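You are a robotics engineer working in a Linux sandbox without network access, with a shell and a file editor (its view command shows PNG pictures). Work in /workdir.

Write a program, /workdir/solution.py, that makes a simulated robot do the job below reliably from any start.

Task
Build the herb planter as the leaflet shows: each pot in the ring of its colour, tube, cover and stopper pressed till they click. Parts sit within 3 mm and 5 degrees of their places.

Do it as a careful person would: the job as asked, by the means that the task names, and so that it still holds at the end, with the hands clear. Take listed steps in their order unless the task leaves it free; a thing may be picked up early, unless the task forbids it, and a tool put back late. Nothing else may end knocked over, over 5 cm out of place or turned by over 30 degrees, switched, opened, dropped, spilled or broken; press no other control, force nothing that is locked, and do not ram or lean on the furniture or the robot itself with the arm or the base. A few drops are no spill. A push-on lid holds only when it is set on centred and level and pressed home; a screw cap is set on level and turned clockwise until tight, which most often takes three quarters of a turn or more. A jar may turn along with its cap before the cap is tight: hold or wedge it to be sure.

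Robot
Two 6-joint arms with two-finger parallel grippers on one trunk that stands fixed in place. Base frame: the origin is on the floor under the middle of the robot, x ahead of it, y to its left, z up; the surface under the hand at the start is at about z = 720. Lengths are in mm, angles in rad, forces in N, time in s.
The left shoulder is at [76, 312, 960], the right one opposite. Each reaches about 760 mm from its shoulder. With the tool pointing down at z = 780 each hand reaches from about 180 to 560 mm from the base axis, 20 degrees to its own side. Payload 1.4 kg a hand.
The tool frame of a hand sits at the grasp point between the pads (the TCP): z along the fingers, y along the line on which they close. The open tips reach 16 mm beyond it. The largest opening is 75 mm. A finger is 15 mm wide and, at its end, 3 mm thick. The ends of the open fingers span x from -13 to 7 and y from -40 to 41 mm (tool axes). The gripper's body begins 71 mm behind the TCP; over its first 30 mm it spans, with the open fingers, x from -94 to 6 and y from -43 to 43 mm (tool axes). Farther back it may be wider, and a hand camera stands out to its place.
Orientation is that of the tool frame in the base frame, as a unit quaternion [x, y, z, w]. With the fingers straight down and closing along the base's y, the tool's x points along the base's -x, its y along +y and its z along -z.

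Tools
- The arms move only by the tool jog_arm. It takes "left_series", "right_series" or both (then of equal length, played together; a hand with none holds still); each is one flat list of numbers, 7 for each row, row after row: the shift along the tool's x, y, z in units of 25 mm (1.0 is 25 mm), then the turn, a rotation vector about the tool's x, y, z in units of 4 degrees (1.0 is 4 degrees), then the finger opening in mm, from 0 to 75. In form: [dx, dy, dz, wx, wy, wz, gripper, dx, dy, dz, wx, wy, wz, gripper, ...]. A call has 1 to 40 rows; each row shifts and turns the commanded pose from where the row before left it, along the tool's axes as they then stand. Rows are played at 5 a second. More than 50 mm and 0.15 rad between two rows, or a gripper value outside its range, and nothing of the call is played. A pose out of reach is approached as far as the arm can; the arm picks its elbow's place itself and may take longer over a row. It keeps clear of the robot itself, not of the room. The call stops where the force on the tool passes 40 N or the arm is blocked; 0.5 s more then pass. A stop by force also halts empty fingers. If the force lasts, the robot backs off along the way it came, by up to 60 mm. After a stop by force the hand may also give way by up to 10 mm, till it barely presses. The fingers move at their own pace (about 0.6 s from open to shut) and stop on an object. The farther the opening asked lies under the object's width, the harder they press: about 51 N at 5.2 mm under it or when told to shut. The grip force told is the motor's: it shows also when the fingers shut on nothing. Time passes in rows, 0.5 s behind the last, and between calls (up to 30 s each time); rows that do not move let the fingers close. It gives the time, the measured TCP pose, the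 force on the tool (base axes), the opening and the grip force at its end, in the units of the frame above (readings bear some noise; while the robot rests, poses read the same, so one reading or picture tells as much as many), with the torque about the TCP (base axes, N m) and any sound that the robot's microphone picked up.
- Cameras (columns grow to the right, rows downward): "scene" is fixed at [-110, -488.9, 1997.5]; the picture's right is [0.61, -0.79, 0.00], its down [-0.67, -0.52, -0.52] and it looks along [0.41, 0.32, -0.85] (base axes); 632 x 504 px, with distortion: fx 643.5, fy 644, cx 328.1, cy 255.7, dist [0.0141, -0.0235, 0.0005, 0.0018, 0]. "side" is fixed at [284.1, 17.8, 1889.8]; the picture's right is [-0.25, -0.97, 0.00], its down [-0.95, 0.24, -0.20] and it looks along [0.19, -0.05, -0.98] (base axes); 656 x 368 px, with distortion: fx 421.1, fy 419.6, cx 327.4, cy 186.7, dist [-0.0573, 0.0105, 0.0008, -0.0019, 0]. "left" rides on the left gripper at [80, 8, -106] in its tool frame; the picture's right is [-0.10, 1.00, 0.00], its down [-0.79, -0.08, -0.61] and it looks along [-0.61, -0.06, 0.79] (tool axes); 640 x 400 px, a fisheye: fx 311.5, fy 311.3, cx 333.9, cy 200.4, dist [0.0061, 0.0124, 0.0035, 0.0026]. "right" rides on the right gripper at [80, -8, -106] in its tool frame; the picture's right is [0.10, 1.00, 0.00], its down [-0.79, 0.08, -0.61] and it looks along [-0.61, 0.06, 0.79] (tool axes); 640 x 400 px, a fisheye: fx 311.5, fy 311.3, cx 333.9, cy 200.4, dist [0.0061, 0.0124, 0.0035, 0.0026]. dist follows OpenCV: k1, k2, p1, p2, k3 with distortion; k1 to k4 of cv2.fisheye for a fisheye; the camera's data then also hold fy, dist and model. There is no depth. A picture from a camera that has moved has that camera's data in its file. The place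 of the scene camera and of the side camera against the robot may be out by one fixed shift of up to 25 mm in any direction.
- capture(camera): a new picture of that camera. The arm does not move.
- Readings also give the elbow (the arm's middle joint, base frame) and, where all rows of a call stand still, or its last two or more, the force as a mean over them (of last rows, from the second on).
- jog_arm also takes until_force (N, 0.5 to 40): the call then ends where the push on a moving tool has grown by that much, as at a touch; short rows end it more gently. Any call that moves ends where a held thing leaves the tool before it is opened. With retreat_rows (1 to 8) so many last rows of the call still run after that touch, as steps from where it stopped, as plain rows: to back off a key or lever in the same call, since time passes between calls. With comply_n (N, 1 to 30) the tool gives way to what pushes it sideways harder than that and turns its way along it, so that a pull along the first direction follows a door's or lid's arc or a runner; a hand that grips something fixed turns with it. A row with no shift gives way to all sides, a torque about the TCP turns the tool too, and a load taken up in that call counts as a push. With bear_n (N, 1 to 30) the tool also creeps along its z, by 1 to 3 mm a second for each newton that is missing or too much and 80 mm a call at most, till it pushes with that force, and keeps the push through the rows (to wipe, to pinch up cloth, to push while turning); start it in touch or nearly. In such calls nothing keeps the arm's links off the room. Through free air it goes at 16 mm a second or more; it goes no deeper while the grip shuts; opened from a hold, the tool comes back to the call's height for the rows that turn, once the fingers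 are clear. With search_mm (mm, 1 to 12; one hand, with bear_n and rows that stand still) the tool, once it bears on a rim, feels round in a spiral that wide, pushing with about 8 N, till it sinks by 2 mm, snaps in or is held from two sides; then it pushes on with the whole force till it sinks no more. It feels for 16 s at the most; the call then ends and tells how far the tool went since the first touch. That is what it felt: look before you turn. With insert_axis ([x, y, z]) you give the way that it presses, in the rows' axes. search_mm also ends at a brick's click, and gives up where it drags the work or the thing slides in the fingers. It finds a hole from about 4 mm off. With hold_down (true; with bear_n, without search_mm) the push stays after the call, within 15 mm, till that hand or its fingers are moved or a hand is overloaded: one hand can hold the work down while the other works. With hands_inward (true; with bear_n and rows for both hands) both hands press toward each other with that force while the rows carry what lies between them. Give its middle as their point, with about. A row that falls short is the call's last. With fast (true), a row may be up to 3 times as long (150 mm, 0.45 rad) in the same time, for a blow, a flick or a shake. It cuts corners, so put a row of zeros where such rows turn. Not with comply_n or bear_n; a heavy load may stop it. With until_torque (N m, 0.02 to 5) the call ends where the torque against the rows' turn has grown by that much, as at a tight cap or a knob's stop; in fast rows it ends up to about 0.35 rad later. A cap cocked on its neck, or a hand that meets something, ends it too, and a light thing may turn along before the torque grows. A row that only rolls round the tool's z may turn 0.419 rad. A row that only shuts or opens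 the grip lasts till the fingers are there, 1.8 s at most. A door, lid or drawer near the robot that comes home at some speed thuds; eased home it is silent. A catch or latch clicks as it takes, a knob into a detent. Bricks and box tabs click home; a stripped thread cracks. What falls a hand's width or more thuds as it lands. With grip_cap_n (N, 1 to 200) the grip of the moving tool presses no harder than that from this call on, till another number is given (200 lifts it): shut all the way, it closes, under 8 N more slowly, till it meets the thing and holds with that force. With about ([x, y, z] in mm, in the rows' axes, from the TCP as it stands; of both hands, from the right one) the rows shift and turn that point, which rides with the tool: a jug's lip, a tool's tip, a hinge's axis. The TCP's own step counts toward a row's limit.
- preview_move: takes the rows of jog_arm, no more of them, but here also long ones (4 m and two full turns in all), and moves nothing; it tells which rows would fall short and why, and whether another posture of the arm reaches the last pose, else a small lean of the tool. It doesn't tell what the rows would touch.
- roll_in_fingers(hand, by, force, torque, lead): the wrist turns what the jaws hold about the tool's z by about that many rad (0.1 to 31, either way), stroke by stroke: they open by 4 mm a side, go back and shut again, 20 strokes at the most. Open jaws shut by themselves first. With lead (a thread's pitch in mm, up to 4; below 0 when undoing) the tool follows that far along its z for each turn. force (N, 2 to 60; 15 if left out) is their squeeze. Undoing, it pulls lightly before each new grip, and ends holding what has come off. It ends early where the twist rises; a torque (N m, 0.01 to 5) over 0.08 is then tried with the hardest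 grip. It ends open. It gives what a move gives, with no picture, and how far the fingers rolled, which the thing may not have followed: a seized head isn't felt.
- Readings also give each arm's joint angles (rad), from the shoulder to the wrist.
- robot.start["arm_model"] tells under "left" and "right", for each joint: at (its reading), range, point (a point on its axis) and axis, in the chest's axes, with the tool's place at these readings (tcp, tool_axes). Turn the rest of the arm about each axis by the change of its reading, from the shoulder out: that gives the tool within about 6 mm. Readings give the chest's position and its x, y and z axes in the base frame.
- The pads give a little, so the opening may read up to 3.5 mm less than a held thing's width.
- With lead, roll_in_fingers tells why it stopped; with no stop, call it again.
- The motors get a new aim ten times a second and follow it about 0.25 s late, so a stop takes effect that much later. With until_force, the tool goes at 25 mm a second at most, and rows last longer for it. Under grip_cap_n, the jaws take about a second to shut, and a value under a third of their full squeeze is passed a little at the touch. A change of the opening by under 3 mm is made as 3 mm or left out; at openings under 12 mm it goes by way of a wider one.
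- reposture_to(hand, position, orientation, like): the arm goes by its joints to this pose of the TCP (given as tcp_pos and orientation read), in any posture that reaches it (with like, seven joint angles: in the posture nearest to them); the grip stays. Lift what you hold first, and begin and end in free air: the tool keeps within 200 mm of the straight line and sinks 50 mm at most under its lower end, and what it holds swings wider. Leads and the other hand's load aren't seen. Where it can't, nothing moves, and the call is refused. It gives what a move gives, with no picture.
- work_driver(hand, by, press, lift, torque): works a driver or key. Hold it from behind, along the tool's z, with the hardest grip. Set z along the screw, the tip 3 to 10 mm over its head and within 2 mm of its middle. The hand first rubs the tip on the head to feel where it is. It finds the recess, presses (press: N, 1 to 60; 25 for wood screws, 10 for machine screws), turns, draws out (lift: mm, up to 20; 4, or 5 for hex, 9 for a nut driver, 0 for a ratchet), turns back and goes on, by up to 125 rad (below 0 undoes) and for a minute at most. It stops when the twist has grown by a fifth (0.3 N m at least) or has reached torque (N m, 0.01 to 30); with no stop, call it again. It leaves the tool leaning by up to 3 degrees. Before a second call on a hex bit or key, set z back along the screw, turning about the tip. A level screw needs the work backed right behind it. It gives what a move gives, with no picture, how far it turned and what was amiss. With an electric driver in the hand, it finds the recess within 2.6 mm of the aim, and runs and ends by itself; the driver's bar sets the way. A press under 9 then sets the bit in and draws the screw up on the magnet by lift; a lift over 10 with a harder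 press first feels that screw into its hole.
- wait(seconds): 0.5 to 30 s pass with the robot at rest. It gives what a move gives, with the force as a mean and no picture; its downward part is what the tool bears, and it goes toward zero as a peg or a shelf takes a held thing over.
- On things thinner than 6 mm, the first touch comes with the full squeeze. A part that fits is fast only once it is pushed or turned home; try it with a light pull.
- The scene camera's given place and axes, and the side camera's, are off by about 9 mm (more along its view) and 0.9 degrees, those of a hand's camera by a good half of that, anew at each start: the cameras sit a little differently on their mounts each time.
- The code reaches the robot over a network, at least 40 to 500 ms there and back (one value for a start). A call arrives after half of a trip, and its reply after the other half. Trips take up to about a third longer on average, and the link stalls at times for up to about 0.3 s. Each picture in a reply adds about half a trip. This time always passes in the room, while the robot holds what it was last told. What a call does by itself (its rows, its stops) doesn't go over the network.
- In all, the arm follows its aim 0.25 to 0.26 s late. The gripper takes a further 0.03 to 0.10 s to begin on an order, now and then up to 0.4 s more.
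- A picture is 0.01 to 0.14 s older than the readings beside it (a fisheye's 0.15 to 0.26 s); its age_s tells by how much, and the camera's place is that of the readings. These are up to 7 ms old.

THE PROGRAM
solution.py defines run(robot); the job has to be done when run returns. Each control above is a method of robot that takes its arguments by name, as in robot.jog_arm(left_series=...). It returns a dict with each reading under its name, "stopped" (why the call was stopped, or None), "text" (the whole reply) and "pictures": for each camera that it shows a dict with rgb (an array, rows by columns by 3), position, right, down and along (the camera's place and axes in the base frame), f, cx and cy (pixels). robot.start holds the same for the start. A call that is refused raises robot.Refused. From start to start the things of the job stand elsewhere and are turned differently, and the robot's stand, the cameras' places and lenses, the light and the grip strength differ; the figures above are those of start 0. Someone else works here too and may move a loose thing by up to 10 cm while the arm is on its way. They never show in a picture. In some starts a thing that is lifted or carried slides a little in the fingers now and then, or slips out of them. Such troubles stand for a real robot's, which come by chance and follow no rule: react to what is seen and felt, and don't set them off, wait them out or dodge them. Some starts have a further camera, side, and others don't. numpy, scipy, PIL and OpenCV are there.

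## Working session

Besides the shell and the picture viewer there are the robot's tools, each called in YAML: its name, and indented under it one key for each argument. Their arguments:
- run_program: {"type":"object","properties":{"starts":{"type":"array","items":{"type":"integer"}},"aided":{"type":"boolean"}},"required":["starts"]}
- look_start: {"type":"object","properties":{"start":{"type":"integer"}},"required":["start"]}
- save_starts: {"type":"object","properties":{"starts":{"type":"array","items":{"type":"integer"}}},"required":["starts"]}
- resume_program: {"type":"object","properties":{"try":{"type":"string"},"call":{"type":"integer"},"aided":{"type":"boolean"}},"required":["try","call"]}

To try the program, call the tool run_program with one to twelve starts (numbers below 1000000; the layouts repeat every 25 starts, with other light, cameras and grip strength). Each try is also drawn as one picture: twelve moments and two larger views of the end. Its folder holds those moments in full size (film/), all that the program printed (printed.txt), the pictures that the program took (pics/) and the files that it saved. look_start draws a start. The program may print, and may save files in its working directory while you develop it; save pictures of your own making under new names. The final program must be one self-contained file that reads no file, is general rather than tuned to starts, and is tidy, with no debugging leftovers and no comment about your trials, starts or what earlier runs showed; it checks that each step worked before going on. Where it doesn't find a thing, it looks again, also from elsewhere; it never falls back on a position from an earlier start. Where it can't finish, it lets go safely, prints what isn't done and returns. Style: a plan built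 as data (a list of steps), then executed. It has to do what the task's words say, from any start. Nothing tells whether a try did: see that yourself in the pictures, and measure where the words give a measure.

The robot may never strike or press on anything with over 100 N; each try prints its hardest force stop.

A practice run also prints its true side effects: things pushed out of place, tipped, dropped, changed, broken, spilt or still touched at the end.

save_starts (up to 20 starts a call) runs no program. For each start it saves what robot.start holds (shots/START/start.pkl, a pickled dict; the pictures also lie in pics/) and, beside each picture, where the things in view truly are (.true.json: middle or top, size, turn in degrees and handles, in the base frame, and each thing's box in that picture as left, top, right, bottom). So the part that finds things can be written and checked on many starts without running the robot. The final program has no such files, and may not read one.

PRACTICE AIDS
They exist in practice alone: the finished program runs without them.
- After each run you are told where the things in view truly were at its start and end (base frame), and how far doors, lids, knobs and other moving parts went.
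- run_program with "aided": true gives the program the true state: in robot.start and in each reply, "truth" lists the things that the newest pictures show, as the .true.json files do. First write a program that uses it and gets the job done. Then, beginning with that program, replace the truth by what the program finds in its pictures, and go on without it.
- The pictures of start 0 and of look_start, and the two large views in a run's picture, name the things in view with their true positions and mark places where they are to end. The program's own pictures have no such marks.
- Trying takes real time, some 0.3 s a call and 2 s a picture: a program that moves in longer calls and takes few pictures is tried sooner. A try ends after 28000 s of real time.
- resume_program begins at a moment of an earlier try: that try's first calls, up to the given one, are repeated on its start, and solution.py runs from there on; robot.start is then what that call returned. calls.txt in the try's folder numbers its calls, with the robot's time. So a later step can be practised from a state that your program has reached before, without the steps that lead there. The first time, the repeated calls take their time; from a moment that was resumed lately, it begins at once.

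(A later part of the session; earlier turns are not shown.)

```bash
cd /workdir && cat src/p5_arm.py src/p6_plan.py
```

```text
# ------------------------------------------------------------------------------------------ moving the arms

STIFFNESS = np.array([80.0, 80.0, 80.0, 10.0, 10.0, 10.0]) * 1000
FRICTION_LAG = np.array([0.33, 1.25, 0.85, 0.8, 0.62, 0.6]) * DEG


class Trouble(Exception):
    """A step did not go as planned; it may be tried again."""


class Driver:
    """Commands the arms joint by joint, through the robot's rows of tool steps, and keeps the scene's readings."""

    def __init__(self, robot, scene):
        self.robot, self.scene = robot, scene
        self.reply, self.clicks, self.resting = None, 0, True
        self.leads = {arm: np.array([FRICTION_LAG, -FRICTION_LAG]) for arm in scene.arms}
        self.read(robot.start)
        for arm in scene.arms:
            arm.command, arm.grip = arm.joints, float(np.clip(arm.opening, 0, 75))

    def read(self, reply):
        self.reply = reply
        self.clicks += "click" in reply.get("text", "").lower()
        self.restore()

    def restore(self):
        for arm in self.scene.arms:
            self.scene.follow(arm, joints_from_reading(arm.side, self.reply[arm.name + "_joint angles"]))
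            arm.opening = float(self.reply[arm.name + "_gripper_width"])

    def rest(self):
        """Wait till the arms have come to a stand."""
        for _ in range(0 if self.resting else 3):
            before = np.array([arm.joints for arm in self.scene.arms])
            self.read(self.robot.wait(seconds=0.6))
            if np.abs(before - [arm.joints for arm in self.scene.arms]).max() < 0.3 * DEG:
                break
        self.resting = True

    def look(self, arm):
        self.restore()
        self.rest()
        return Picture(self.robot.capture(camera=arm.name)["pictures"][arm.name], arm)

    def send(self, arm, aims, speed=36.0, **options):
        """Command a sequence of joint angles, each in as few rows as the speed (mm a row) allows."""
        path, self.resting = [arm.command], False
        for aim in aims:
            aim, start = np.clip(aim, JOINT_LOW + 0.02, JOINT_HIGH - 0.02), path[-1]
            for count in itertools.count(1):
                points = [start + (aim - start) * i / count for i in range(count + 1)]
                poses = [forward(arm.side, q) for q in points]
                steps = np.array([untwist(inv(a) @ b) for a, b in zip(poses, poses[1:])])
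                if max(norm(steps[:, :3]).max() / speed, norm(steps[:, 3:]).max() / min(0.14, speed / 200)) <= 1:
                    break
            path += points[1:]
        for first in range(0, len(path) - 1, 40):
            poses = [forward(arm.side, q) for q in path[first:first + 41]]
            rows = [np.r_[untwist(inv(a) @ b) / np.repeat([25, 4 * DEG], 3), arm.grip] for a, b in zip(poses, poses[1:])]
            self.read(self.robot.jog_arm(**{arm.name + "_series": np.ravel(rows).tolist()}, **options))
            arm.command = path[min(first + 40, len(path) - 1)]
            if self.reply["stopped"] or "out of reach" in self.reply["text"]:
                self.resume(arm)
                return False
        return True

    def resume(self, arm):
        """After a call that ended early, command the arm to stay where it is."""
        reply, name = self.reply, arm.name
        try:
            self.read(self.robot.reposture_to(hand=name, position=list(reply[name + "_tcp_pos"]),
                                              orientation=list(reply[name + "_orientation"]),
                                              like=[float(a) for a in reading_from_joints(arm.side, arm.joints)]))
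        except self.robot.Refused:
            pass
        arm.command = joints_from_reading(arm.side, reply[name + "_joint angles"])

    def lead(self, arm, motion):
        """The angles by which commands must lie ahead of joints that move in the given directions."""
        forth, back = self.leads[arm]
        return (forth + back) / 2 + (forth - back) / 2 * np.clip(motion / (0.15 * DEG), -1, 1)

    def travel(self, arm, aims, speed=36.0, pause=0):
        """Pass through joint readings, leading each joint by the angle that its friction holds it back."""
        commands = [aim + self.lead(arm, aim - last) for last, aim in zip([arm.joints, *aims], aims)]
        if not self.send(arm, commands + commands[-1:] * pause, speed):
            raise Trouble(f"the {arm.name} arm was stopped: {self.reply['stopped']}")

    def straight(self, arm, start, end, speed=12.0):
        """Move the tool along a line."""
        step = untwist(inv(start) @ end)
        count = int(max(norm(step[:3]) / speed, norm(step[3:]) * 200 / speed)) + 1
        aims = arm.reading_for(np.array([start @ twist(step * (i + 1) / count) for i in range(count)]))
        aims = aims[joint_margin(aims) > 0]
        if len(aims):
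            self.travel(arm, list(aims), speed + 15, pause=1)

    def settle(self, arm, target, way, point=(0, 0, 0), tolerance=1.2, tries=4):
        """Bring a point of the tool to its place by short run-ups from one side, learning each joint's lead."""
        goal = arm.reading_for(target)
        run_up = goal - arm.reading_for(pose(-8 * way) @ target)
        if np.isnan(run_up).any():
            raise Trouble(f"the {arm.name} arm cannot reach")
        sign = np.where(run_up >= 0, 1, -1)
        run_up = sign * np.clip(np.abs(run_up), 0.7 * DEG, 3 * DEG)
        moving = np.ones(6, bool)
        for _ in range(tries):
            back, lead = goal - run_up + self.lead(arm, -sign), self.lead(arm, sign)
            aims = [back, back, goal - run_up / 2 + lead, goal + lead, goal + lead]
            self.send(arm, [np.where(moving, aim, arm.command) for aim in aims])
            self.rest()
            error = goal - arm.joints
            self.leads[arm][(sign < 0) * 1, np.arange(6)] += 0.7 * np.clip(error, -1.5 * DEG, 1.5 * DEG) * moving
            miss = apply(target, point) - apply(arm.tool, point)
            trace("settle", arm.name, np.degrees(error), miss)
            if norm(miss - 0.5 * way * (miss @ way)) < tolerance and np.abs(error).max() < 0.7 * DEG:
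                break
            moving = np.abs(error) > np.array([0.08, 0.13, 0.15, 0.15, 0.15, 0.3]) * DEG
        return miss

    def load(self, arm, point, force):
        """The joint deflections that make the arm push with a force at a point (both in the base frame)."""
        return joint_twists(arm.side, arm.joints).T @ np.r_[force, np.cross(point, force)] / STIFFNESS

    def set_grip(self, arm, opening, force=200.0):
        arm.grip = float(np.clip(opening, 0, 75))
        self.send(arm, [arm.command] * (7 if force < 200 else 4), grip_cap_n=force)


# ------------------------------------------------------------------------------------- choosing grasps and paths

PAD = np.array([-1.5, 0.0, 10.5])
SPINS = np.array([turn(Z, a) for a in np.arange(0, 360, 15) * DEG])
FINGER_POINTS = {side: shape.surface(7) for side, shape in FINGERS.items()}
HAND_POINTS = np.vstack([PALM.surface(19), CAMERA_MOUNT.surface(19)])
PLATFORM = Shape([box((-200, 140), (-420, 420), (860, 960))])
RAISE = np.array([0, -1, 0, 1, 0, 0])
HOME = ((270, 330, 960), 0, 0)
MEETINGS = np.array([pose(point) @ attitude for attitude in
                     [tool_pose((0, 0, 0), heading * DEG, lean * DEG) @ spin
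                      for heading in range(-120, 121, 30) for lean in (15, 35, 55, 75) for spin in SPINS[::2]]
                     for point in box((350, 420, 490), (-110, -20, 70, 160), (850, 910, 970))])

# tool: its pose in the part's frame; width: of the part there; cost: how much less it is liked than the best.
Grasp = namedtuple("Grasp", "tool width cost")
# A grasp as an arm can use it, with the tool's pose in the base frame.
Choice = namedtuple("Choice", "rating arm grasp tool")


def grasp_at(point, heading, lean, width, cost=0.0):
    return Grasp(tool_pose(point, heading * DEG, lean * DEG) @ pose(-PAD), width, cost)


def end_grasps(height, width):
    """From above a round part, as it goes into its seat."""
    return [grasp_at((0, 0, height), 0, lean, width, abs(lean - 3) / 50) for lean in (-10, 0, 8, 16, 24, 32, 40, 48)]


def side_grasps(*places):
    """Across a round part at each (height, width), as it is taken while it lies."""
    return [grasp_at((0, 0, height), 0, 90 * end + lean, width, abs(lean - 10) / 100 + 0.1 * i)
            for i, (height, width) in enumerate(places) for end in (1, -1) for lean in (-12, 0, 12, 24, 36, 48)]


def wall_grasps(places, width):
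    """Astride a wall at each (point, direction of the wall in degrees, cost)."""
    return [grasp_at(point, heading + flip, lean, width, cost + abs(lean) / 120)
            for point, heading, cost in places for flip in (0, 180) for lean in (-12, 0, 12, 24, 36)]


def station(arm, point, heading, lean):
    """A tool pose given for the left arm (angles in degrees), mirrored for the right one."""
    return tool_pose(np.multiply(point, (1, arm.side, 1)), arm.side * heading * DEG, lean * DEG)


def spread_for(grasp):
    """The opening with which the fingers come and go."""
    return min(75.0, grasp.width + 18)


class Planner:
    """Rates tool poses by the room round the gripper and in the joints, and finds clear paths."""

    def __init__(self, scene):
        self.scene = scene

    def carried(self, arm):
        return [body for body in self.scene.known() if body.parent is arm]

    def obstacles(self, arm=None, without=()):
        things = [(PLATFORM, np.eye(4))]
        things += [(body.shape, self.scene.where(body)) for body in self.scene.known()
                   if body not in without and (arm is None or body.parent is not arm)]
        for other in self.scene.arms:
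            if arm is not None and other is not arm and other not in without:
                links = link_frames(other.side, other.joints + other.correction)
                things += self.gripper(other.tool, other.opening) + [(FOREARM, links[2]), (WRIST, links[3])]
        return things

    @staticmethod
    def gripper(tool, opening):
        return [(PALM, tool), (CAMERA_MOUNT, tool)] + [(shape, tool @ shift(y=side * opening / 2))
                                                       for side, shape in FINGERS.items()]

    @staticmethod
    def gaps(poses, points, obstacles, floor=True, far=40.0):
        """For each pose, how far the points that ride on it are from the obstacles and the table."""
        world = np.einsum("nij,kj->nki", poses[:, :3, :3], points) + poses[:, None, :3, 3]
        gap = np.minimum(far, world[..., 2] - TABLE) if floor else np.full(world.shape[:2], far)
        for shape, T in obstacles:
            local = apply(inv(T), world)
            near = np.all((local > shape.corners.min(0) - far) & (local < shape.corners.max(0) + far), -1)
            if near.any():
                gap[near] = np.minimum(gap[near], shape.distance(local[near]))
        return gap.min(1)

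    def room(self, tools, opening, obstacles, far=20.0, floor=True):
        """Room round the gripper; the coarsely known body of the hand needs more than the fingers."""
        fingers = np.vstack([points + Y * side * opening / 2 for side, points in FINGER_POINTS.items()])
        return np.minimum(self.gaps(tools, fingers, obstacles, floor, far),
                          self.gaps(tools, HAND_POINTS, obstacles, floor, far + 6) - 6)

    def rate(self, arm, tools, opening, obstacles, ways, needed=1.0):
        """From 0 to 2 for tool poses that can be taken and left by the ways (poses to apply); -inf for the others."""
        stages = [tools] + [way(tools) for way in ways]
        margin = np.min([joint_margin(arm.reading_for(stage)) for stage in stages], 0)
        good = np.flatnonzero(margin > 0.07)
        rating = np.full(len(tools), -np.inf)
        if len(good):
            room = np.min([self.room(stage[good], opening, obstacles, 8.0) for stage in
                           [tools] + [(tools + stage) / 2 for stage in stages[1:]] + stages[1:]], 0)
            shoulder = inverse(arm.side, tools[good])[:, 2]
            stretched = ramp(-shoulder, 0.5, 1.3)
            rating[good] = np.where(room > needed, ramp(room, 0, 8) + ramp(margin[good], 0, 0.45) - 0.5 * stretched, -np.inf)
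        return rating

    def path(self, arm, goal):
        """Joint readings that lead to a goal, round or over the things in the way; None if there is no clear path."""
        obstacles = self.obstacles(arm)
        load = [apply(body.local, body.shape.points) for body in self.carried(arm)]

        def gaps(qs):
            tools = np.array([forward(arm.side, q + arm.correction) for q in qs])
            return tools, np.min([self.room(tools, max(arm.opening, arm.grip), obstacles, 28.0)]
                                 + [self.gaps(tools, points, obstacles, far=28.0) for points in load], 0)

        ends, end_gaps = gaps([arm.joints, goal])

        def shortfall(a, b):
            tools, gap = gaps(np.linspace(a, b, int(np.abs(b - a).max() / 0.05) + 2))
            wanted = end_gaps + 0.2 * norm(tools[:, None, :3, 3] - ends[:, :3, 3]) - 2
            return max(0, (np.minimum(25, wanted.min(1)) - gap).max())

        def detours(q, tool):
            options = [q] + [np.clip(q + RAISE * angle, JOINT_LOW + 0.1, JOINT_HIGH - 0.1) for angle in (0.12, 0.25, 0.42)]
            options += [arm.reading_for(tool @ shift(z=-mm)) for mm in (70, 150)]
            return [(option, shortfall(q, option)) for option in options if option is q or joint_margin(option) > 0.05]

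        if shortfall(arm.joints, goal) == 0:
            return [goal]
        best, home = (np.inf, None), arm.reading_for(station(arm, *HOME))
        pairs = sorted(itertools.product(detours(arm.joints, ends[0]), detours(goal, ends[1])),
                       key=lambda pair: norm(pair[0][0] - arm.joints) + norm(pair[1][0] - goal))
        for via, ((up, first), (down, last)) in itertools.product(([], [home]), pairs):
            if max(first, last) < best[0]:
                stations = [up, *via, down]
                worst = max(first, last, *(shortfall(a, b) for a, b in zip(stations, stations[1:])))
                if worst < best[0]:
                    best = (worst, stations[up is arm.joints:] + [goal] * (down is not goal))
                if worst == 0:
                    break
        return best[1] if best[0] < 12 else None

    def path_to_view(self, arm, point, distance, used=(), target=None):
        """A path to where the hand camera has a point in the clear part of its picture; None if there is none."""
        sight, mount = np.array([-0.37, 0, 0.93]), arm.camera.local[:3, 3]
        options = list(itertools.product(np.arange(-180, 180, 15), (-15, 0, 12, 25, 40), distance + np.array([0, 45, 90])))
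        tools = np.array([tool_pose(point, heading * DEG, lean * DEG) @ pose(-sight * d - mount) for heading, lean, d in options])
        readings = arm.reading_for(tools)
        good = np.flatnonzero(joint_margin(readings) > 0.15)
        if not len(good):
            return None
        _, lean, d = np.array(options)[good].T
        cost = (d - distance) / 90 + np.abs(lean) / 40 + 0.3 * np.abs(readings[good] - arm.joints).max(1)
        for earlier in used:
            cost += 2 * ramp(-norm(tools[good, :3, 0] - earlier[:3, 0]), -1.1, 0)
        eyes = tools[good, :3, :3] @ mount + tools[good, :3, 3]
        for shape, T in self.obstacles(arm, [target]):
            if shape.distance(apply(inv(T), point + 8 * Z)) > 0:
                cost += 1.5 * (shape.first_hit(apply(inv(T), point + 8 * Z), apply(inv(T), eyes)) < 1)
        order = good[np.argsort(cost)[:80]]
        clear = order[(self.room(tools[order], 75, self.obstacles(arm), 30.0) > 25) & (tools[order, 2, 3] > TABLE + 95)]
        return next(filter(None, (self.path(arm, goal) for goal in readings[clear[:4]])), None)

    def meeting(self, body, giver, held, taker, grasps):
        """Where and how a round part can go from hand to hand: (rating, the giver's tool, the taker's Choice) or None.

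        held is the giver's grasp; grasps are those that the taker can go on with.
        """
        pairs = []
        for grasp in grasps:
            tools = SPINS @ grasp.tool
            coming = np.min([self.room(tools @ shift(z=-mm), spread_for(grasp), self.gripper(held.tool, held.width + 6), floor=False)
                             for mm in (0, 25, 55)], 0)
            leaving = np.min([self.room(np.linalg.inv(tools) @ held.tool @ shift(z=-mm), held.width + 12,
                                        self.gripper(np.eye(4), grasp.width), floor=False) for mm in (0, 20, 50)], 0)
            eyes = tools[:, :3, :3] @ taker.camera.local[:3, 3] + tools[:, :3, 3]
            hidden = sum(np.isfinite(shape.first_hit(apply(inv(T), body.shape.centre), apply(inv(T), eyes)))
                         for shape, T in self.gripper(held.tool, held.width + 4))
            room = np.minimum(coming, leaving)
            pairs += [(min(r, 10) / 6 - grasp.cost - 0.7 * h, grasp, tool) for r, h, tool in zip(room, hidden, tools) if r > 2.5]
        obstacles = self.obstacles(None, [body])
        offered = MEETINGS[joint_margin(giver.reading_for(MEETINGS)) > 0.2]
        offered = offered[joint_margin(giver.reading_for(offered @ shift(z=-50))) > 0.1]
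        options = []
        for worth, grasp, tool in sorted(pairs, key=lambda pair: -pair[0])[:24]:
            taking = offered @ inv(held.tool) @ tool
            margin = np.min([joint_margin(arm.reading_for(T)) for arm, T in
                             ((giver, offered), (taker, taking), (taker, taking @ shift(z=-60)))], 0)
            wrists = [T[:, :3, 3] - 166 * T[:, :3, 2] - 44 * T[:, :3, 0] for T in (offered, taking)]
            apart = taker.side * (wrists[1][:, 1] - wrists[0][:, 1])
            looking_down = -(taking[:, :3, :3] @ taker.camera.local[:3, 2])[:, 2]
            rating = (worth + ramp(margin, 0.1, 0.5) + 1.5 * ramp(apart, 120, 260) + ramp(looking_down, 0, 0.8)
                      - (offered[:, 2, 3] - TABLE) / 200)
            rating[(margin < 0.12) | (apart < 120)] = -np.inf
            options += [(rating[i], offered[i], Choice(0, taker, grasp, taking[i]))
                        for i in np.argsort(-rating)[:12] if rating[i] > -np.inf]
        for rating, offer, choice in sorted(options, key=lambda option: -option[0])[:150]:
            tools = np.array([offer, offer @ shift(z=-50), choice.tool, choice.tool @ shift(z=-60)])
            load = self.gaps((offer @ inv(held.tool))[None], body.shape.points, obstacles)
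            if min(self.room(tools, 75, obstacles, 35.0).min(), load[0]) > 25:
                return rating, offer, choice
        return None
```

```bash
cd /workdir && cat src/p7_hands.py
```

```text
# ------------------------------------------------------------------------------------ looking, taking, letting go

# Places (x, y, z), headings and leans (degrees) from which the left camera sees its half of the table.
SURVEY = (((300, 300, 930), 0, -10), ((420, 220, 900), -80, 0), ((420, 380, 900), 80, 0), ((450, 300, 890), 0, 10),
          ((330, 130, 920), -35, 0))
WIDER_SURVEY = (((520, 150, 930), -110, 10), ((560, 330, 940), 20, 35), ((380, 480, 930), 120, 0), ((400, 40, 960), 30, 5),
                ((260, 200, 930), -100, 0), ((520, 60, 960), -30, 40))


def backed_off(mm):
    return lambda tools: tools @ shift(z=-mm)


def raised(mm):
    return lambda tools: shift(z=mm) @ tools


class Hands:
    """What the two arms can do with any thing."""

    def __init__(self, robot, bodies):
        self.arms = [Arm("right"), Arm("left")]
        self.scene = Scene(self.arms, bodies)
        self.driver, self.planner = Driver(robot, self.scene), Planner(self.scene)
        self.grasps, self.squeezes = {}, {}

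    def other(self, arm):
        return self.arms[arm is self.arms[0]]

    def move(self, arm, tool):
        goal = arm.reading_for(tool)
        path = self.planner.path(arm, goal) if joint_margin(goal) > 0 else None
        if path is None:
            raise Trouble(f"the {arm.name} arm has no clear path")
        self.driver.travel(arm, path)

    def park(self, arm):
        home = station(arm, *HOME)
        if norm(arm.tool[:3, 3] - home[:3, 3]) > 40:
            self.move(arm, home)

    def observe(self, arm, *wanted):
        """Take a picture and follow all that it shows; tells whether the wanted things are where they should be."""
        self.picture = picture = self.driver.look(arm)
        marks = {}
        for body in sorted((body for body in self.scene.known() if body.shape.key), key=lambda body: body not in wanted):
            marks[body] = self.scene.track(picture, body)
            if marks[body] is not None:
                body.misses = 0 if marks[body] else body.misses + 1
        trace("observe", arm.name, {b.name: m and round(float(m), 2) for b, m in marks.items() if m is not None or b in wanted})
        return all(marks.get(body) for body in wanted)

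    def sweep(self, arm, stations):
        self.park(self.other(arm))
        pictures = []
        for place in stations:
            if joint_margin(arm.reading_for(station(arm, *place))) > 0.05:
                self.move(arm, station(arm, *place))
                pictures.append(self.driver.look(arm))
        return pictures

    def search(self, pictures, body, area=AREA):
        found = self.scene.search(pictures, body, area)
        self.driver.restore()
        body.misses *= not found
        trace("search", body.name, found, found and self.scene.where(body)[:3, 2:].T.ravel())
        return found

    def view(self, arm, body, used=(), point=None, distance=200):
        """Bring a camera to where it sees a body well; False if there is no such place."""
        point = apply(self.scene.where(body), body.shape.centre) if point is None else point
        path = self.planner.path_to_view(arm, point, distance, used, body)
        if path:
            self.driver.travel(arm, path)
        return bool(path)

    def locate(self, body, arm=None):
        """Make sure of a thing's pose from two sides; if it isn't there, look round for it in ever wider circles."""
        pictures = []
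        if body.local is not None:
            centre = apply(self.scene.where(body), body.shape.centre)
            arm = arm or min(self.arms, key=lambda arm: -arm.side * centre[1] + 500 * (arm in self.grasps))
            self.park(self.other(arm))
            used, seen = [], 0
            while len(used) < 3 and self.view(arm, body, used, distance=170 + body.shape.radius / 2):
                used.append(arm.tool)
                seen += self.observe(arm, body)
                pictures.append(self.picture)
                if seen == 2:
                    return
            if seen and not body.misses:
                return
            if self.search(pictures, body, centre[:2, None] + [-150, 150]):
                return
        order = sorted(self.arms, key=lambda other: other is not arm)
        for stations, looker in itertools.product((SURVEY, WIDER_SURVEY), order):
            if self.search(self.sweep(looker, stations), body):
                return
        raise Trouble(f"the {body.name} is not to be seen")

    def choices(self, arm, body, where, grasps, ways, slack=18.0):
        """The grasps, in all their spins, that an arm can use on a body at a pose; the best first."""
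        if body.round and abs(where[2, 2]) < 0.7:
            where, spins = spun_like(where, pose(R=where[:3, :3] @ rot(Z * np.arctan2(where[2, 1], where[2, 0])))), SPINS
        else:
            spins = SPINS if body.round else np.eye(4)[None]
        obstacles = self.planner.obstacles(arm, [body, self.other(arm)])
        found = []
        for grasp in grasps:
            tools = where @ spins @ grasp.tool
            tools = tools[np.abs(tools[:, 2, 1]) < 0.3]
            if len(tools):
                ratings = self.planner.rate(arm, tools, min(75, grasp.width + slack), obstacles, ways)
                found += [Choice(rating - grasp.cost - 2 * abs(tool[2, 1]), arm, grasp, tool)
                          for rating, tool in zip(ratings, tools) if rating > -np.inf]
        return sorted(found, key=lambda choice: -choice.rating)

    def pick_choices(self, arm, body, grasps):
        return self.choices(arm, body, self.scene.where(body), grasps, (backed_off(55), raised(60)))

    def place_choices(self, arm, body, where, rise, grasps=None):
        """How a body can be brought down to a pose: by some grasps, or as it is held now."""
        grasps = grasps or [self.grasps[arm]._replace(tool=inv(body.local))]
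        return self.choices(arm, body, where, grasps, (backed_off(30), raised(rise)), slack=8)

    def take(self, body, choice, squeeze):
        """Go to a body by sight and close the fingers on it."""
        arm, grasp, scene, driver = choice.arm, choice.grasp, self.scene, self.driver
        planned = choice.tool @ inv(grasp.tool)

        def target():
            now = scene.where(body)
            if norm(now[:3, 3] - planned[:3, 3]) > 25 or angle_between(now[:3, 2], planned[:3, 2]) > 20 * DEG:
                raise Trouble(f"the {body.name} has moved")
            return (spun_like(now, planned) if body.round else now) @ grasp.tool

        arm.grip = spread_for(grasp)
        self.move(arm, target() @ shift(z=-55))
        if not self.observe(arm, body):
            raise Trouble(f"the {body.name} is not before the fingers")
        driver.straight(arm, arm.tool, target() @ shift(z=-28))
        if not self.observe(arm, body) and body.misses:
            raise Trouble(f"the {body.name} is not before the fingers")
        for _ in range(3):
            driver.straight(arm, arm.tool, target() @ shift(z=-8))
            driver.settle(arm, target(), target()[:3, 2], PAD, tolerance=1.5)
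            if not self.observe(arm, body) and body.misses:
                raise Trouble(f"the {body.name} is not between the fingers")
            miss = apply(inv(arm.tool) @ target(), PAD) - PAD
            trace("take miss", body.name, miss)
            if np.all(np.abs(miss) < (2, 2.5, 2)):
                break
        driver.set_grip(arm, 0, squeeze)
        trace("gripped", arm.opening, driver.reply[arm.name + "_grip_force"])
        if not grasp.width - 5 < arm.opening < grasp.width + 4:
            driver.set_grip(arm, spread_for(grasp))
            raise Trouble(f"the grip on the {body.name} failed")
        scene.attach(body, arm, (1, 3, 1), (4, 2, 4))
        scene.expect(body, inv(grasp.tool), PAD, (30, 0.3, 30), (1.5, 60, 1.5))
        self.grasps[arm], self.squeezes[body] = grasp, squeeze

    def lift(self, arm, mm):
        self.driver.straight(arm, arm.tool, shift(z=mm) @ arm.tool)

    def release(self, arm, slack=10.0, away=None):
        """Open the fingers and draw them back."""
        self.driver.set_grip(arm, min(75, self.grasps.pop(arm).width + slack))
        self.driver.straight(arm, arm.tool, arm.tool @ shift(z=-50) if away is None else pose(away) @ arm.tool)

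    def set_down(self, arm, body, where):
        """Lower a held body till it rests at about the given pose."""
        planned = self.place_choices(arm, body, where, 45)
        if not planned:
            raise Trouble(f"the {body.name} cannot be set down there")
        where = planned[0].tool @ body.local

        def tool(height):
            return shift(z=height) @ where @ inv(body.local)

        self.move(arm, tool(45))
        self.observe(arm, body)
        self.driver.straight(arm, arm.tool, tool(12))
        self.driver.settle(arm, tool(4), -Z, tolerance=3, tries=2)
        self.driver.straight(arm, arm.tool, tool(-3), speed=5)
        self.driver.rest()
        self.scene.lay(body, where, 5)
        self.release(arm)

    def hand_over(self, body, grasps):
        """Pass a held body to the other hand, which takes it by one of the grasps."""
        giver = body.parent
        taker = self.other(giver)
        found = self.planner.meeting(body, giver, self.grasps[giver]._replace(tool=inv(body.local)), taker, grasps)
        if found is None:
            raise Trouble(f"the {body.name} cannot be handed over")
        _, offer, choice = found
        trace("meeting", found[0], offer[:3].T.ravel(), choice.tool[:3].T.ravel())
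        self.park(taker)
        self.move(giver, offer)
        self.check_hold(giver, body)
        squeeze = self.squeezes[body]
        self.take(body, choice._replace(tool=giver.tool @ inv(offer) @ choice.tool), squeeze)
        self.release(giver, slack=12)
        self.park(giver)
        self.check_hold(taker, body)

    def check_hold(self, arm, body):
        """Look at a body in the fingers, where it may have slid."""
        self.scene.loosen(body, body.freedom(1))
        seen = self.observe(arm, body)
        trace("in hand", body.name, seen, untwist(self.grasps[arm].tool @ (spun_like(body.local, inv(self.grasps[arm].tool)) if body.round else body.local)))
        if arm.opening < self.grasps[arm].width - 7:
            raise Trouble(f"the {body.name} has left the fingers")
        return seen
```

```bash
cd /workdir && cat src/p8_job.py; cat tv.py
```

```text
# ------------------------------------------------------------------------------------------------- the job

# host, seat: the part's place.  entry: how far above it the part begins to go in.  play: how far off it may be there.
# clicks: it has to be pressed home.  squeeze: N.  grasps: to put it in with; other_grasps: only to pick it up with.
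Part = namedtuple("Part", "host seat entry play clicks squeeze grasps other_grasps")
PARTS = {
    "deck": Part("planter", shift(z=PLANTER_HEIGHT + DECK_THICKNESS - DECK_LIP), DECK_LIP, 1.2, False, 200,
                 wall_grasps([((x, 47, 14), 0, abs(x - 5) / 40) for x in (5, -20, 30)], 14), []),
    "stopper": Part("deck", shift(*STOPPER_HOLE, -9.3), 9.3, 0.9, True, 200, end_grasps(18, 27), side_grasps((15, 27))),
    "tube": Part("deck", shift(*TUBE_HOLE, -60), 60, 1.2, True, 200, end_grasps(70, 32),
                 side_grasps((35, 26), (22, 26), (46, 26), (10, 26))),
    "float": Part("tube", shift(z=2.5), 83.5, 1.2, False, 18, end_grasps(92, 14), side_grasps((20, 17))),
    "cover": Part("tube", shift(z=75), 11, 0.9, True, 200, end_grasps(33, 34), side_grasps((14, 34), (22, 34))),
    **{colour + " pot": Part("deck", shift(*ring, -42), 42, 2.0, False, 20, end_grasps(52, 54), side_grasps((28, 43.5), (51, 54)))
       for colour, ring in RINGS.items()},
}
PLANTER_GRASPS = wall_grasps([((x, s * 56.5, 54), 0, abs(x) / 150) for x in (-70, 0, 70) for s in (1, -1)]
                             + [((s * 123.5, y, 54), 90, 0.6) for y in (-32, 0, 32) for s in (1, -1)], 3)
PRESS_FORCES = (10, 18, 26, 33)


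def things():
    bodies = [
        Body("pot board", board_shape(), ((330, 640), (50, 450)), slack=0.8, fixed=True),
        Body("parts board", board_shape(), ((330, 640), (-600, -150)), slack=0.8, fixed=True),
        Body("planter", planter_shape(), slack=0.7),
        Body("cups", cups_shape(), fixed=True),
        Body("deck", deck_shape()),
        *(Body(colour + " pot", pot_shape(colour), slack=0.4) for colour in RINGS),
        Body("float", float_shape(), slack=0.3),
        Body("cover", cover_shape()),
        Body("tube", tube_shape(), ((250, 760), (-650, -130))),
        Body("stopper", stopper_shape()),
    ]
    for body in bodies[:3]:
        body.floor = TABLE
    return bodies


def between(start, end, count):
    """Poses along a straight slide on the table."""
    angle = wrap(yaw_of(end) - yaw_of(start))
    return np.array([pose(start[:3, 3] + (end - start)[:3, 3] * t, rot(Z * angle * t) @ start[:3, :3])
                     for t in np.linspace(0, 1, count)])


class Job(Hands):
    def __init__(self, robot):
        super().__init__(robot, things())

    def survey(self):
        scene, pictures = self.scene, []
        for arm in self.arms:
            arm.grip = 75.0
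            views = self.sweep(arm, SURVEY)
            if not sum(scene.calibrate(picture) for picture in views):
                raise Trouble(f"the {arm.name} camera does not see its fingers")
            self.driver.restore()
            pictures += views
        for body in scene.bodies.values():
            if body.shape.key:
                self.search(pictures, body, body.area)
            elif scene["parts board"].local is not None:
                scene.put(body, scene["parts board"], np.eye(4), 0)
        for body in scene.bodies.values():
            if body.local is None and body.shape.key and not body.fixed:
                self.locate(body)

    # ---- bringing the planter within easy reach

    def berth(self):
        """The best place near the robot to slide the planter to, and the loose things that are in the way there."""
        scene, planter = self.scene, self.scene["planter"]
        start = scene.where(planter)
        others = [body for body in scene.known() if body is not planter]
        fronts = [apply(body.local, body.shape.corners)[:, 0].min() for body in others if "board" in body.name]
        edge = max(fronts, default=start[0, 3] - 215) - 45
        rim = planter.shape.points[planter.shape.points[:, 2] < 45]
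        options = []
        for yaw, x, y in itertools.product((-90 * DEG, yaw_of(start)), (375, 395, 415, 440), range(-130, 110, 12)):
            goal = pose((x, y, TABLE), rot(Z * yaw))
            if apply(goal, planter.shape.corners)[:, 0].min() > edge:
                cost = (x - 375) / 50 + abs(y + 10) / 200 + 0.3 * abs(wrap(yaw - yaw_of(start))) + 0.5 * abs(wrap(yaw + 90 * DEG))
                options.append((cost, goal))
        best = (np.inf, None, [])
        for cost, goal in sorted(options, key=lambda option: option[0]):
            if cost > best[0]:
                break
            blockers = []
            for body in others:
                gaps = self.planner.gaps(between(start, goal, 9), rim, [(body.shape, scene.where(body))], False, 50.0)
                if body.fixed:
                    cost += 0.05 * max(0, 15 - gaps[1:].min()) + 100 * (gaps[1:].min() < min(2, gaps[0] - 1))
                elif gaps[1:].min() < min(6, gaps[0] - 1) or gaps[-1] < 6:
                    cost += 3
                    blockers.append(body)
                else:
                    cost += (50 - gaps[-1]) / 60 + 0.05 * max(0, 15 - gaps[1:].min())
            best = min(best, (cost, goal, blockers), key=lambda option: option[0])
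        trace("berth", best[0], start[:3, 3], yaw_of(start) / DEG, best[1][:3, 3], yaw_of(best[1]) / DEG, [b.name for b in best[2]])
        return best[1:]

    def set_aside(self, body, keep_clear):
        """Put a thing down, as it lies, on the nearest free spot that is clear of some further obstacles."""
        scene, part = self.scene, PARTS[body.name]
        if body.parent not in self.arms:
            self.locate(body)
        start = scene.where(body)
        points = apply(start, body.shape.points)
        base = points[:, 2].min()
        obstacles = [(other.shape, scene.where(other)) for other in scene.known()
                     if other is not body and "board" not in other.name] + keep_clear
        picks = sorted((choice for arm in self.arms for choice in self.pick_choices(arm, body, part.grasps + part.other_grasps)),
                       key=lambda choice: -choice.rating)[:12]
        offsets = box(np.arange(-200, 201, 15), np.arange(-260, 261, 15), (0,))
        for offset in offsets[np.argsort(norm(offsets))]:
            centre = apply(start, body.shape.centre) + offset
            support = scene.ground(centre + frustum(0, 32, 0, 0, 8))[0]
            level = support.max()
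            if not (300 < centre[0] < 600 and abs(centre[1] + 40) < 480) or np.ptp(support) or scene.ground(points + offset)[0].max() > level:
                continue
            where = pose(offset + Z * (level - base)) @ start
            if self.planner.gaps(where[None], body.shape.points, obstacles, False)[0] < (18 if body.round else 8):
                continue
            for choice in picks:
                if self.place_choices(choice.arm, body, where, 45, [choice.grasp]):
                    self.pick_up(body, choice)
                    self.set_down(choice.arm, body, where)
                    self.locate(body)
                    return
        raise Trouble(f"there is no room to set the {body.name} aside")

    def draw_planter(self):
        scene, planter = self.scene, self.scene["planter"]
        for _ in range(6):
            self.locate(planter)
            start = scene.where(planter)
            if apply(start, planter.shape.corners)[:, 0].max() < 500 and abs(start[1, 3] + 10) < 140:
                return
            goal, blockers = self.berth()
            track = between(start, goal, 16)
            if blockers:
                self.set_aside(blockers[0], [(planter.shape, T) for T in track])
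                continue
            options = []
            for arm in self.arms:
                for choice in self.pick_choices(arm, planter, PLANTER_GRASPS):
                    tools = track[1:] @ choice.grasp.tool
                    ratings = self.planner.rate(arm, tools[4::5], 20, self.planner.obstacles(arm, [planter, self.other(arm)]), [backed_off(50)])
                    options.append(choice._replace(rating=choice.rating + ratings.min()))
            choice = max(options, key=lambda option: option.rating, default=None)
            if choice is None or choice.rating == -np.inf:
                raise Trouble("the planter cannot be gripped")
            arm = choice.arm
            self.park(self.other(arm))
            self.take(planter, choice, 200)
            aims = arm.reading_for(between(scene.where(planter), goal, 16)[1:] @ inv(planter.local))
            self.driver.travel(arm, list(aims), speed=14, pause=2)
            self.driver.rest()
            now = scene.where(planter)
            scene.lay(planter, pose((*now[:2, 3], TABLE), rot(Z * yaw_of(now))), 8)
            self.release(arm, slack=22)
        raise Trouble("the planter does not come near")

    # ---- putting the parts in

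    def seat(self, body):
        part = PARTS[body.name]
        return self.scene.where(self.scene[part.host]) @ part.seat

    def misfit(self, body):
        """How far a part is from its seat: sideways, upward and in angle."""
        off = inv(self.seat(body)) @ self.scene.where(body)
        angle = angle_between(off[:3, 2], Z) if body.round else norm(untwist(off)[3:])
        return norm(off[:2, 3]), off[2, 3], angle

    def usable(self, arm, body):
        """The grasps by which an arm can put a part in, each costing the more the less easily it does so."""
        part, best = PARTS[body.name], {}
        for choice in self.place_choices(arm, body, self.seat(body), part.entry + 30, part.grasps):
            best.setdefault(id(choice.grasp), choice.grasp._replace(cost=2 - choice.rating))
        return list(best.values())

    def pick_up(self, body, choice):
        self.park(self.other(choice.arm))
        self.take(body, choice, PARTS[body.name].squeeze)
        self.lift(choice.arm, 60)
        self.check_hold(choice.arm, body)

    def fetch(self, body):
        """Pick a part up so that it can be put in, at once or after changing hands."""
        part = PARTS[body.name]
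        usable = {arm: self.usable(arm, body) for arm in self.arms}
        direct = [choice for arm in self.arms for choice in self.pick_choices(arm, body, usable[arm])]
        options = sorted(direct, key=lambda choice: -choice.rating)[:1]
        if body.round and not (options and options[0].rating > 0.3):
            picks = [choice for arm in self.arms for choice in self.pick_choices(arm, body, part.other_grasps + part.grasps)]
            tried = set()
            for choice in sorted(picks, key=lambda choice: -choice.rating):
                taker = self.other(choice.arm)
                if len(tried) < 6 and (choice.arm, id(choice.grasp)) not in tried and usable[taker]:
                    tried.add((choice.arm, id(choice.grasp)))
                    found = self.planner.meeting(body, choice.arm, choice.grasp, taker, usable[taker])
                    trace("option", choice.arm.name, round(choice.rating, 2), choice.grasp.tool[:3, 2:].T.ravel(), found and round(found[0], 2))
                    if found:
                        options.append(choice._replace(rating=choice.rating + found[0] - 5))
        if not options:
            raise Trouble(f"there is no way to grip the {body.name}")
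        choice = max(options, key=lambda option: option.rating)
        trace("fetch", body.name, choice.arm.name, choice.rating, choice.tool[:3].T.ravel())
        self.pick_up(body, choice)

    def insert(self, arm, body):
        """Line a held part up over its seat by sight, lower it in and press it home if it has to click."""
        scene, driver, part = self.scene, self.driver, PARTS[body.name]
        hosts = [scene[name] for name in {part.host, "deck"} if scene[name] is not body]
        planned = self.place_choices(arm, body, self.seat(body), part.entry + 30)[0].tool

        def tool(height):
            seat = self.seat(body)
            return (spun_like(seat, planned @ body.local) if body.round else seat) @ shift(z=height) @ inv(body.local)

        self.park(self.other(arm))
        self.move(arm, tool(part.entry + 35))
        self.observe(arm, body, *hosts)
        if all(host.misses for host in hosts):
            raise Trouble(f"the {part.host} is not where it was")
        driver.straight(arm, arm.tool, tool(part.entry + 20))
        self.check_hold(arm, body)
        for _ in range(4):
            driver.straight(arm, arm.tool, tool(part.entry + 11))
            driver.settle(arm, tool(part.entry + 3), -Z, body.local[:3, 3], 0.8 * part.play)
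            self.observe(arm, body, *hosts)
            side, up, angle = self.misfit(body)
            trace("hover", body.name, side, up - part.entry, angle / DEG)
            if side < part.play and angle < 1.5 * DEG:
                break
        driver.straight(arm, arm.tool, tool(part.entry - 5), speed=4)
        driver.rest()
        trace("entered", body.name, self.misfit(body), driver.reply[arm.name + "_force"])
        driver.straight(arm, tool(part.entry - 5), tool(-3), speed=8)
        driver.rest()
        trace("lowered", body.name, self.misfit(body), driver.reply[arm.name + "_force"])
        if part.clicks:
            clicks, resting = driver.clicks, arm.command
            for force in PRESS_FORCES:
                push = driver.load(arm, scene.where(body)[:3, 3], -force * Z)
                driver.send(arm, [resting + push] * 3, speed=10)
                trace("press", force, self.misfit(body), driver.reply[arm.name + "_force"], driver.reply["stopped"], [l for l in driver.reply["text"].split("\n") if "sound" in l or "click" in l])
                if driver.clicks > clicks:
                    break
            driver.send(arm, [resting], speed=10)
        self.observe(arm, body, *hosts)
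        trace("before release", body.name, self.misfit(body))
        if body.name == "deck":
            scene.attach(body, scene["planter"], 2, 1)
        else:
            scene.attach(body, scene[part.host], 1.5, 2)
        self.release(arm, slack=8)
        self.observe(arm, body, *hosts)
        trace("released", body.name, self.misfit(body))

    def fit(self, name):
        body, part = self.scene[name], PARTS[name]
        if body.parent not in self.arms:
            self.locate(body)
            self.fetch(body)
        if not self.place_choices(body.parent, body, self.seat(body), part.entry + 30):
            self.hand_over(body, self.usable(self.other(body.parent), body))
        self.insert(body.parent, body)


# tv.py NAMES(,) FILTER RUN... : refit logged tracks with the present shapes and draw them
from lib import *
import sys
def refit(t,shape=None,wide=0):
    shape=shape or t['shape']; pic=t.pic; S=t['S']+spread(wide,wide,pose(shape.centre))
    return pic.fit(shape,t['ex'],S,t['scr'],t['T'] if t['q'] else pic.slide(shape,t['ex'],t['scr'],12))
def show(t,fit,size=330,shape=None):
    pic=t.pic; shape=shape or t['shape']; T=fit.pose if fit else t['ex']
    c=apply(T,shape.centre); uv=pic.project(c); r=max(20,1.15*shape.radius*311/norm(c)); k=size/2/r
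    M=np.array([[k,0,size/2-k*uv[0]],[0,k,size/2-k*uv[1]]])
    im=cv2.warpAffine(np.clip(255*(pic.rgb/255)**.75,0,255).astype(np.uint8),M,(size,size),flags=cv2.INTER_CUBIC)
    e,seen=pic.visible_edges(shape,T,t['scr'])
    if len(e):
        px,n=pic.trace(T,e); gap,con,like=pic.find_edges(px,n,e[:,COLOUR],2)
        for (u,v),g,c_,l in zip(px@M[:,:2].T+M[:,2],gap,con,like):
            cv2.circle(im,(int(u*8),int(v*8)),9,(255,255,0) if l<.3 else (0,200,255) if c_<.055 else (255,0,0) if abs(g)>1 else (0,255,0),-1,cv2.LINE_AA,3)
    return lab(im,'%s %s:%d q%s>%.2f s%.1f'%(t['name'],t['run'][2:].replace('start',''),t['n'],t['q'] and round(float(t['q']),2),fit.quality if fit else 0,seen))
if __name__=='__main__':
    ims=[]
    for run in sys.argv[3:]:
        for t in tracks(run):
            n,q,d,held=t['n'],t['q'],norm(apply(t['ex'],t['shape'].centre)),t['parent'] in SIDE
            if t['name'] in sys.argv[1].split(',') and eval(sys.argv[2]): ims.append(t)
    print(len(ims)); ims=[ims[i] for i in np.unique(np.linspace(0,len(ims)-1,min(18,len(ims))).astype(int))]
    sheet([show(t,refit(t)) for t in ims],min(6,len(ims)),'v/a.jpg')
```

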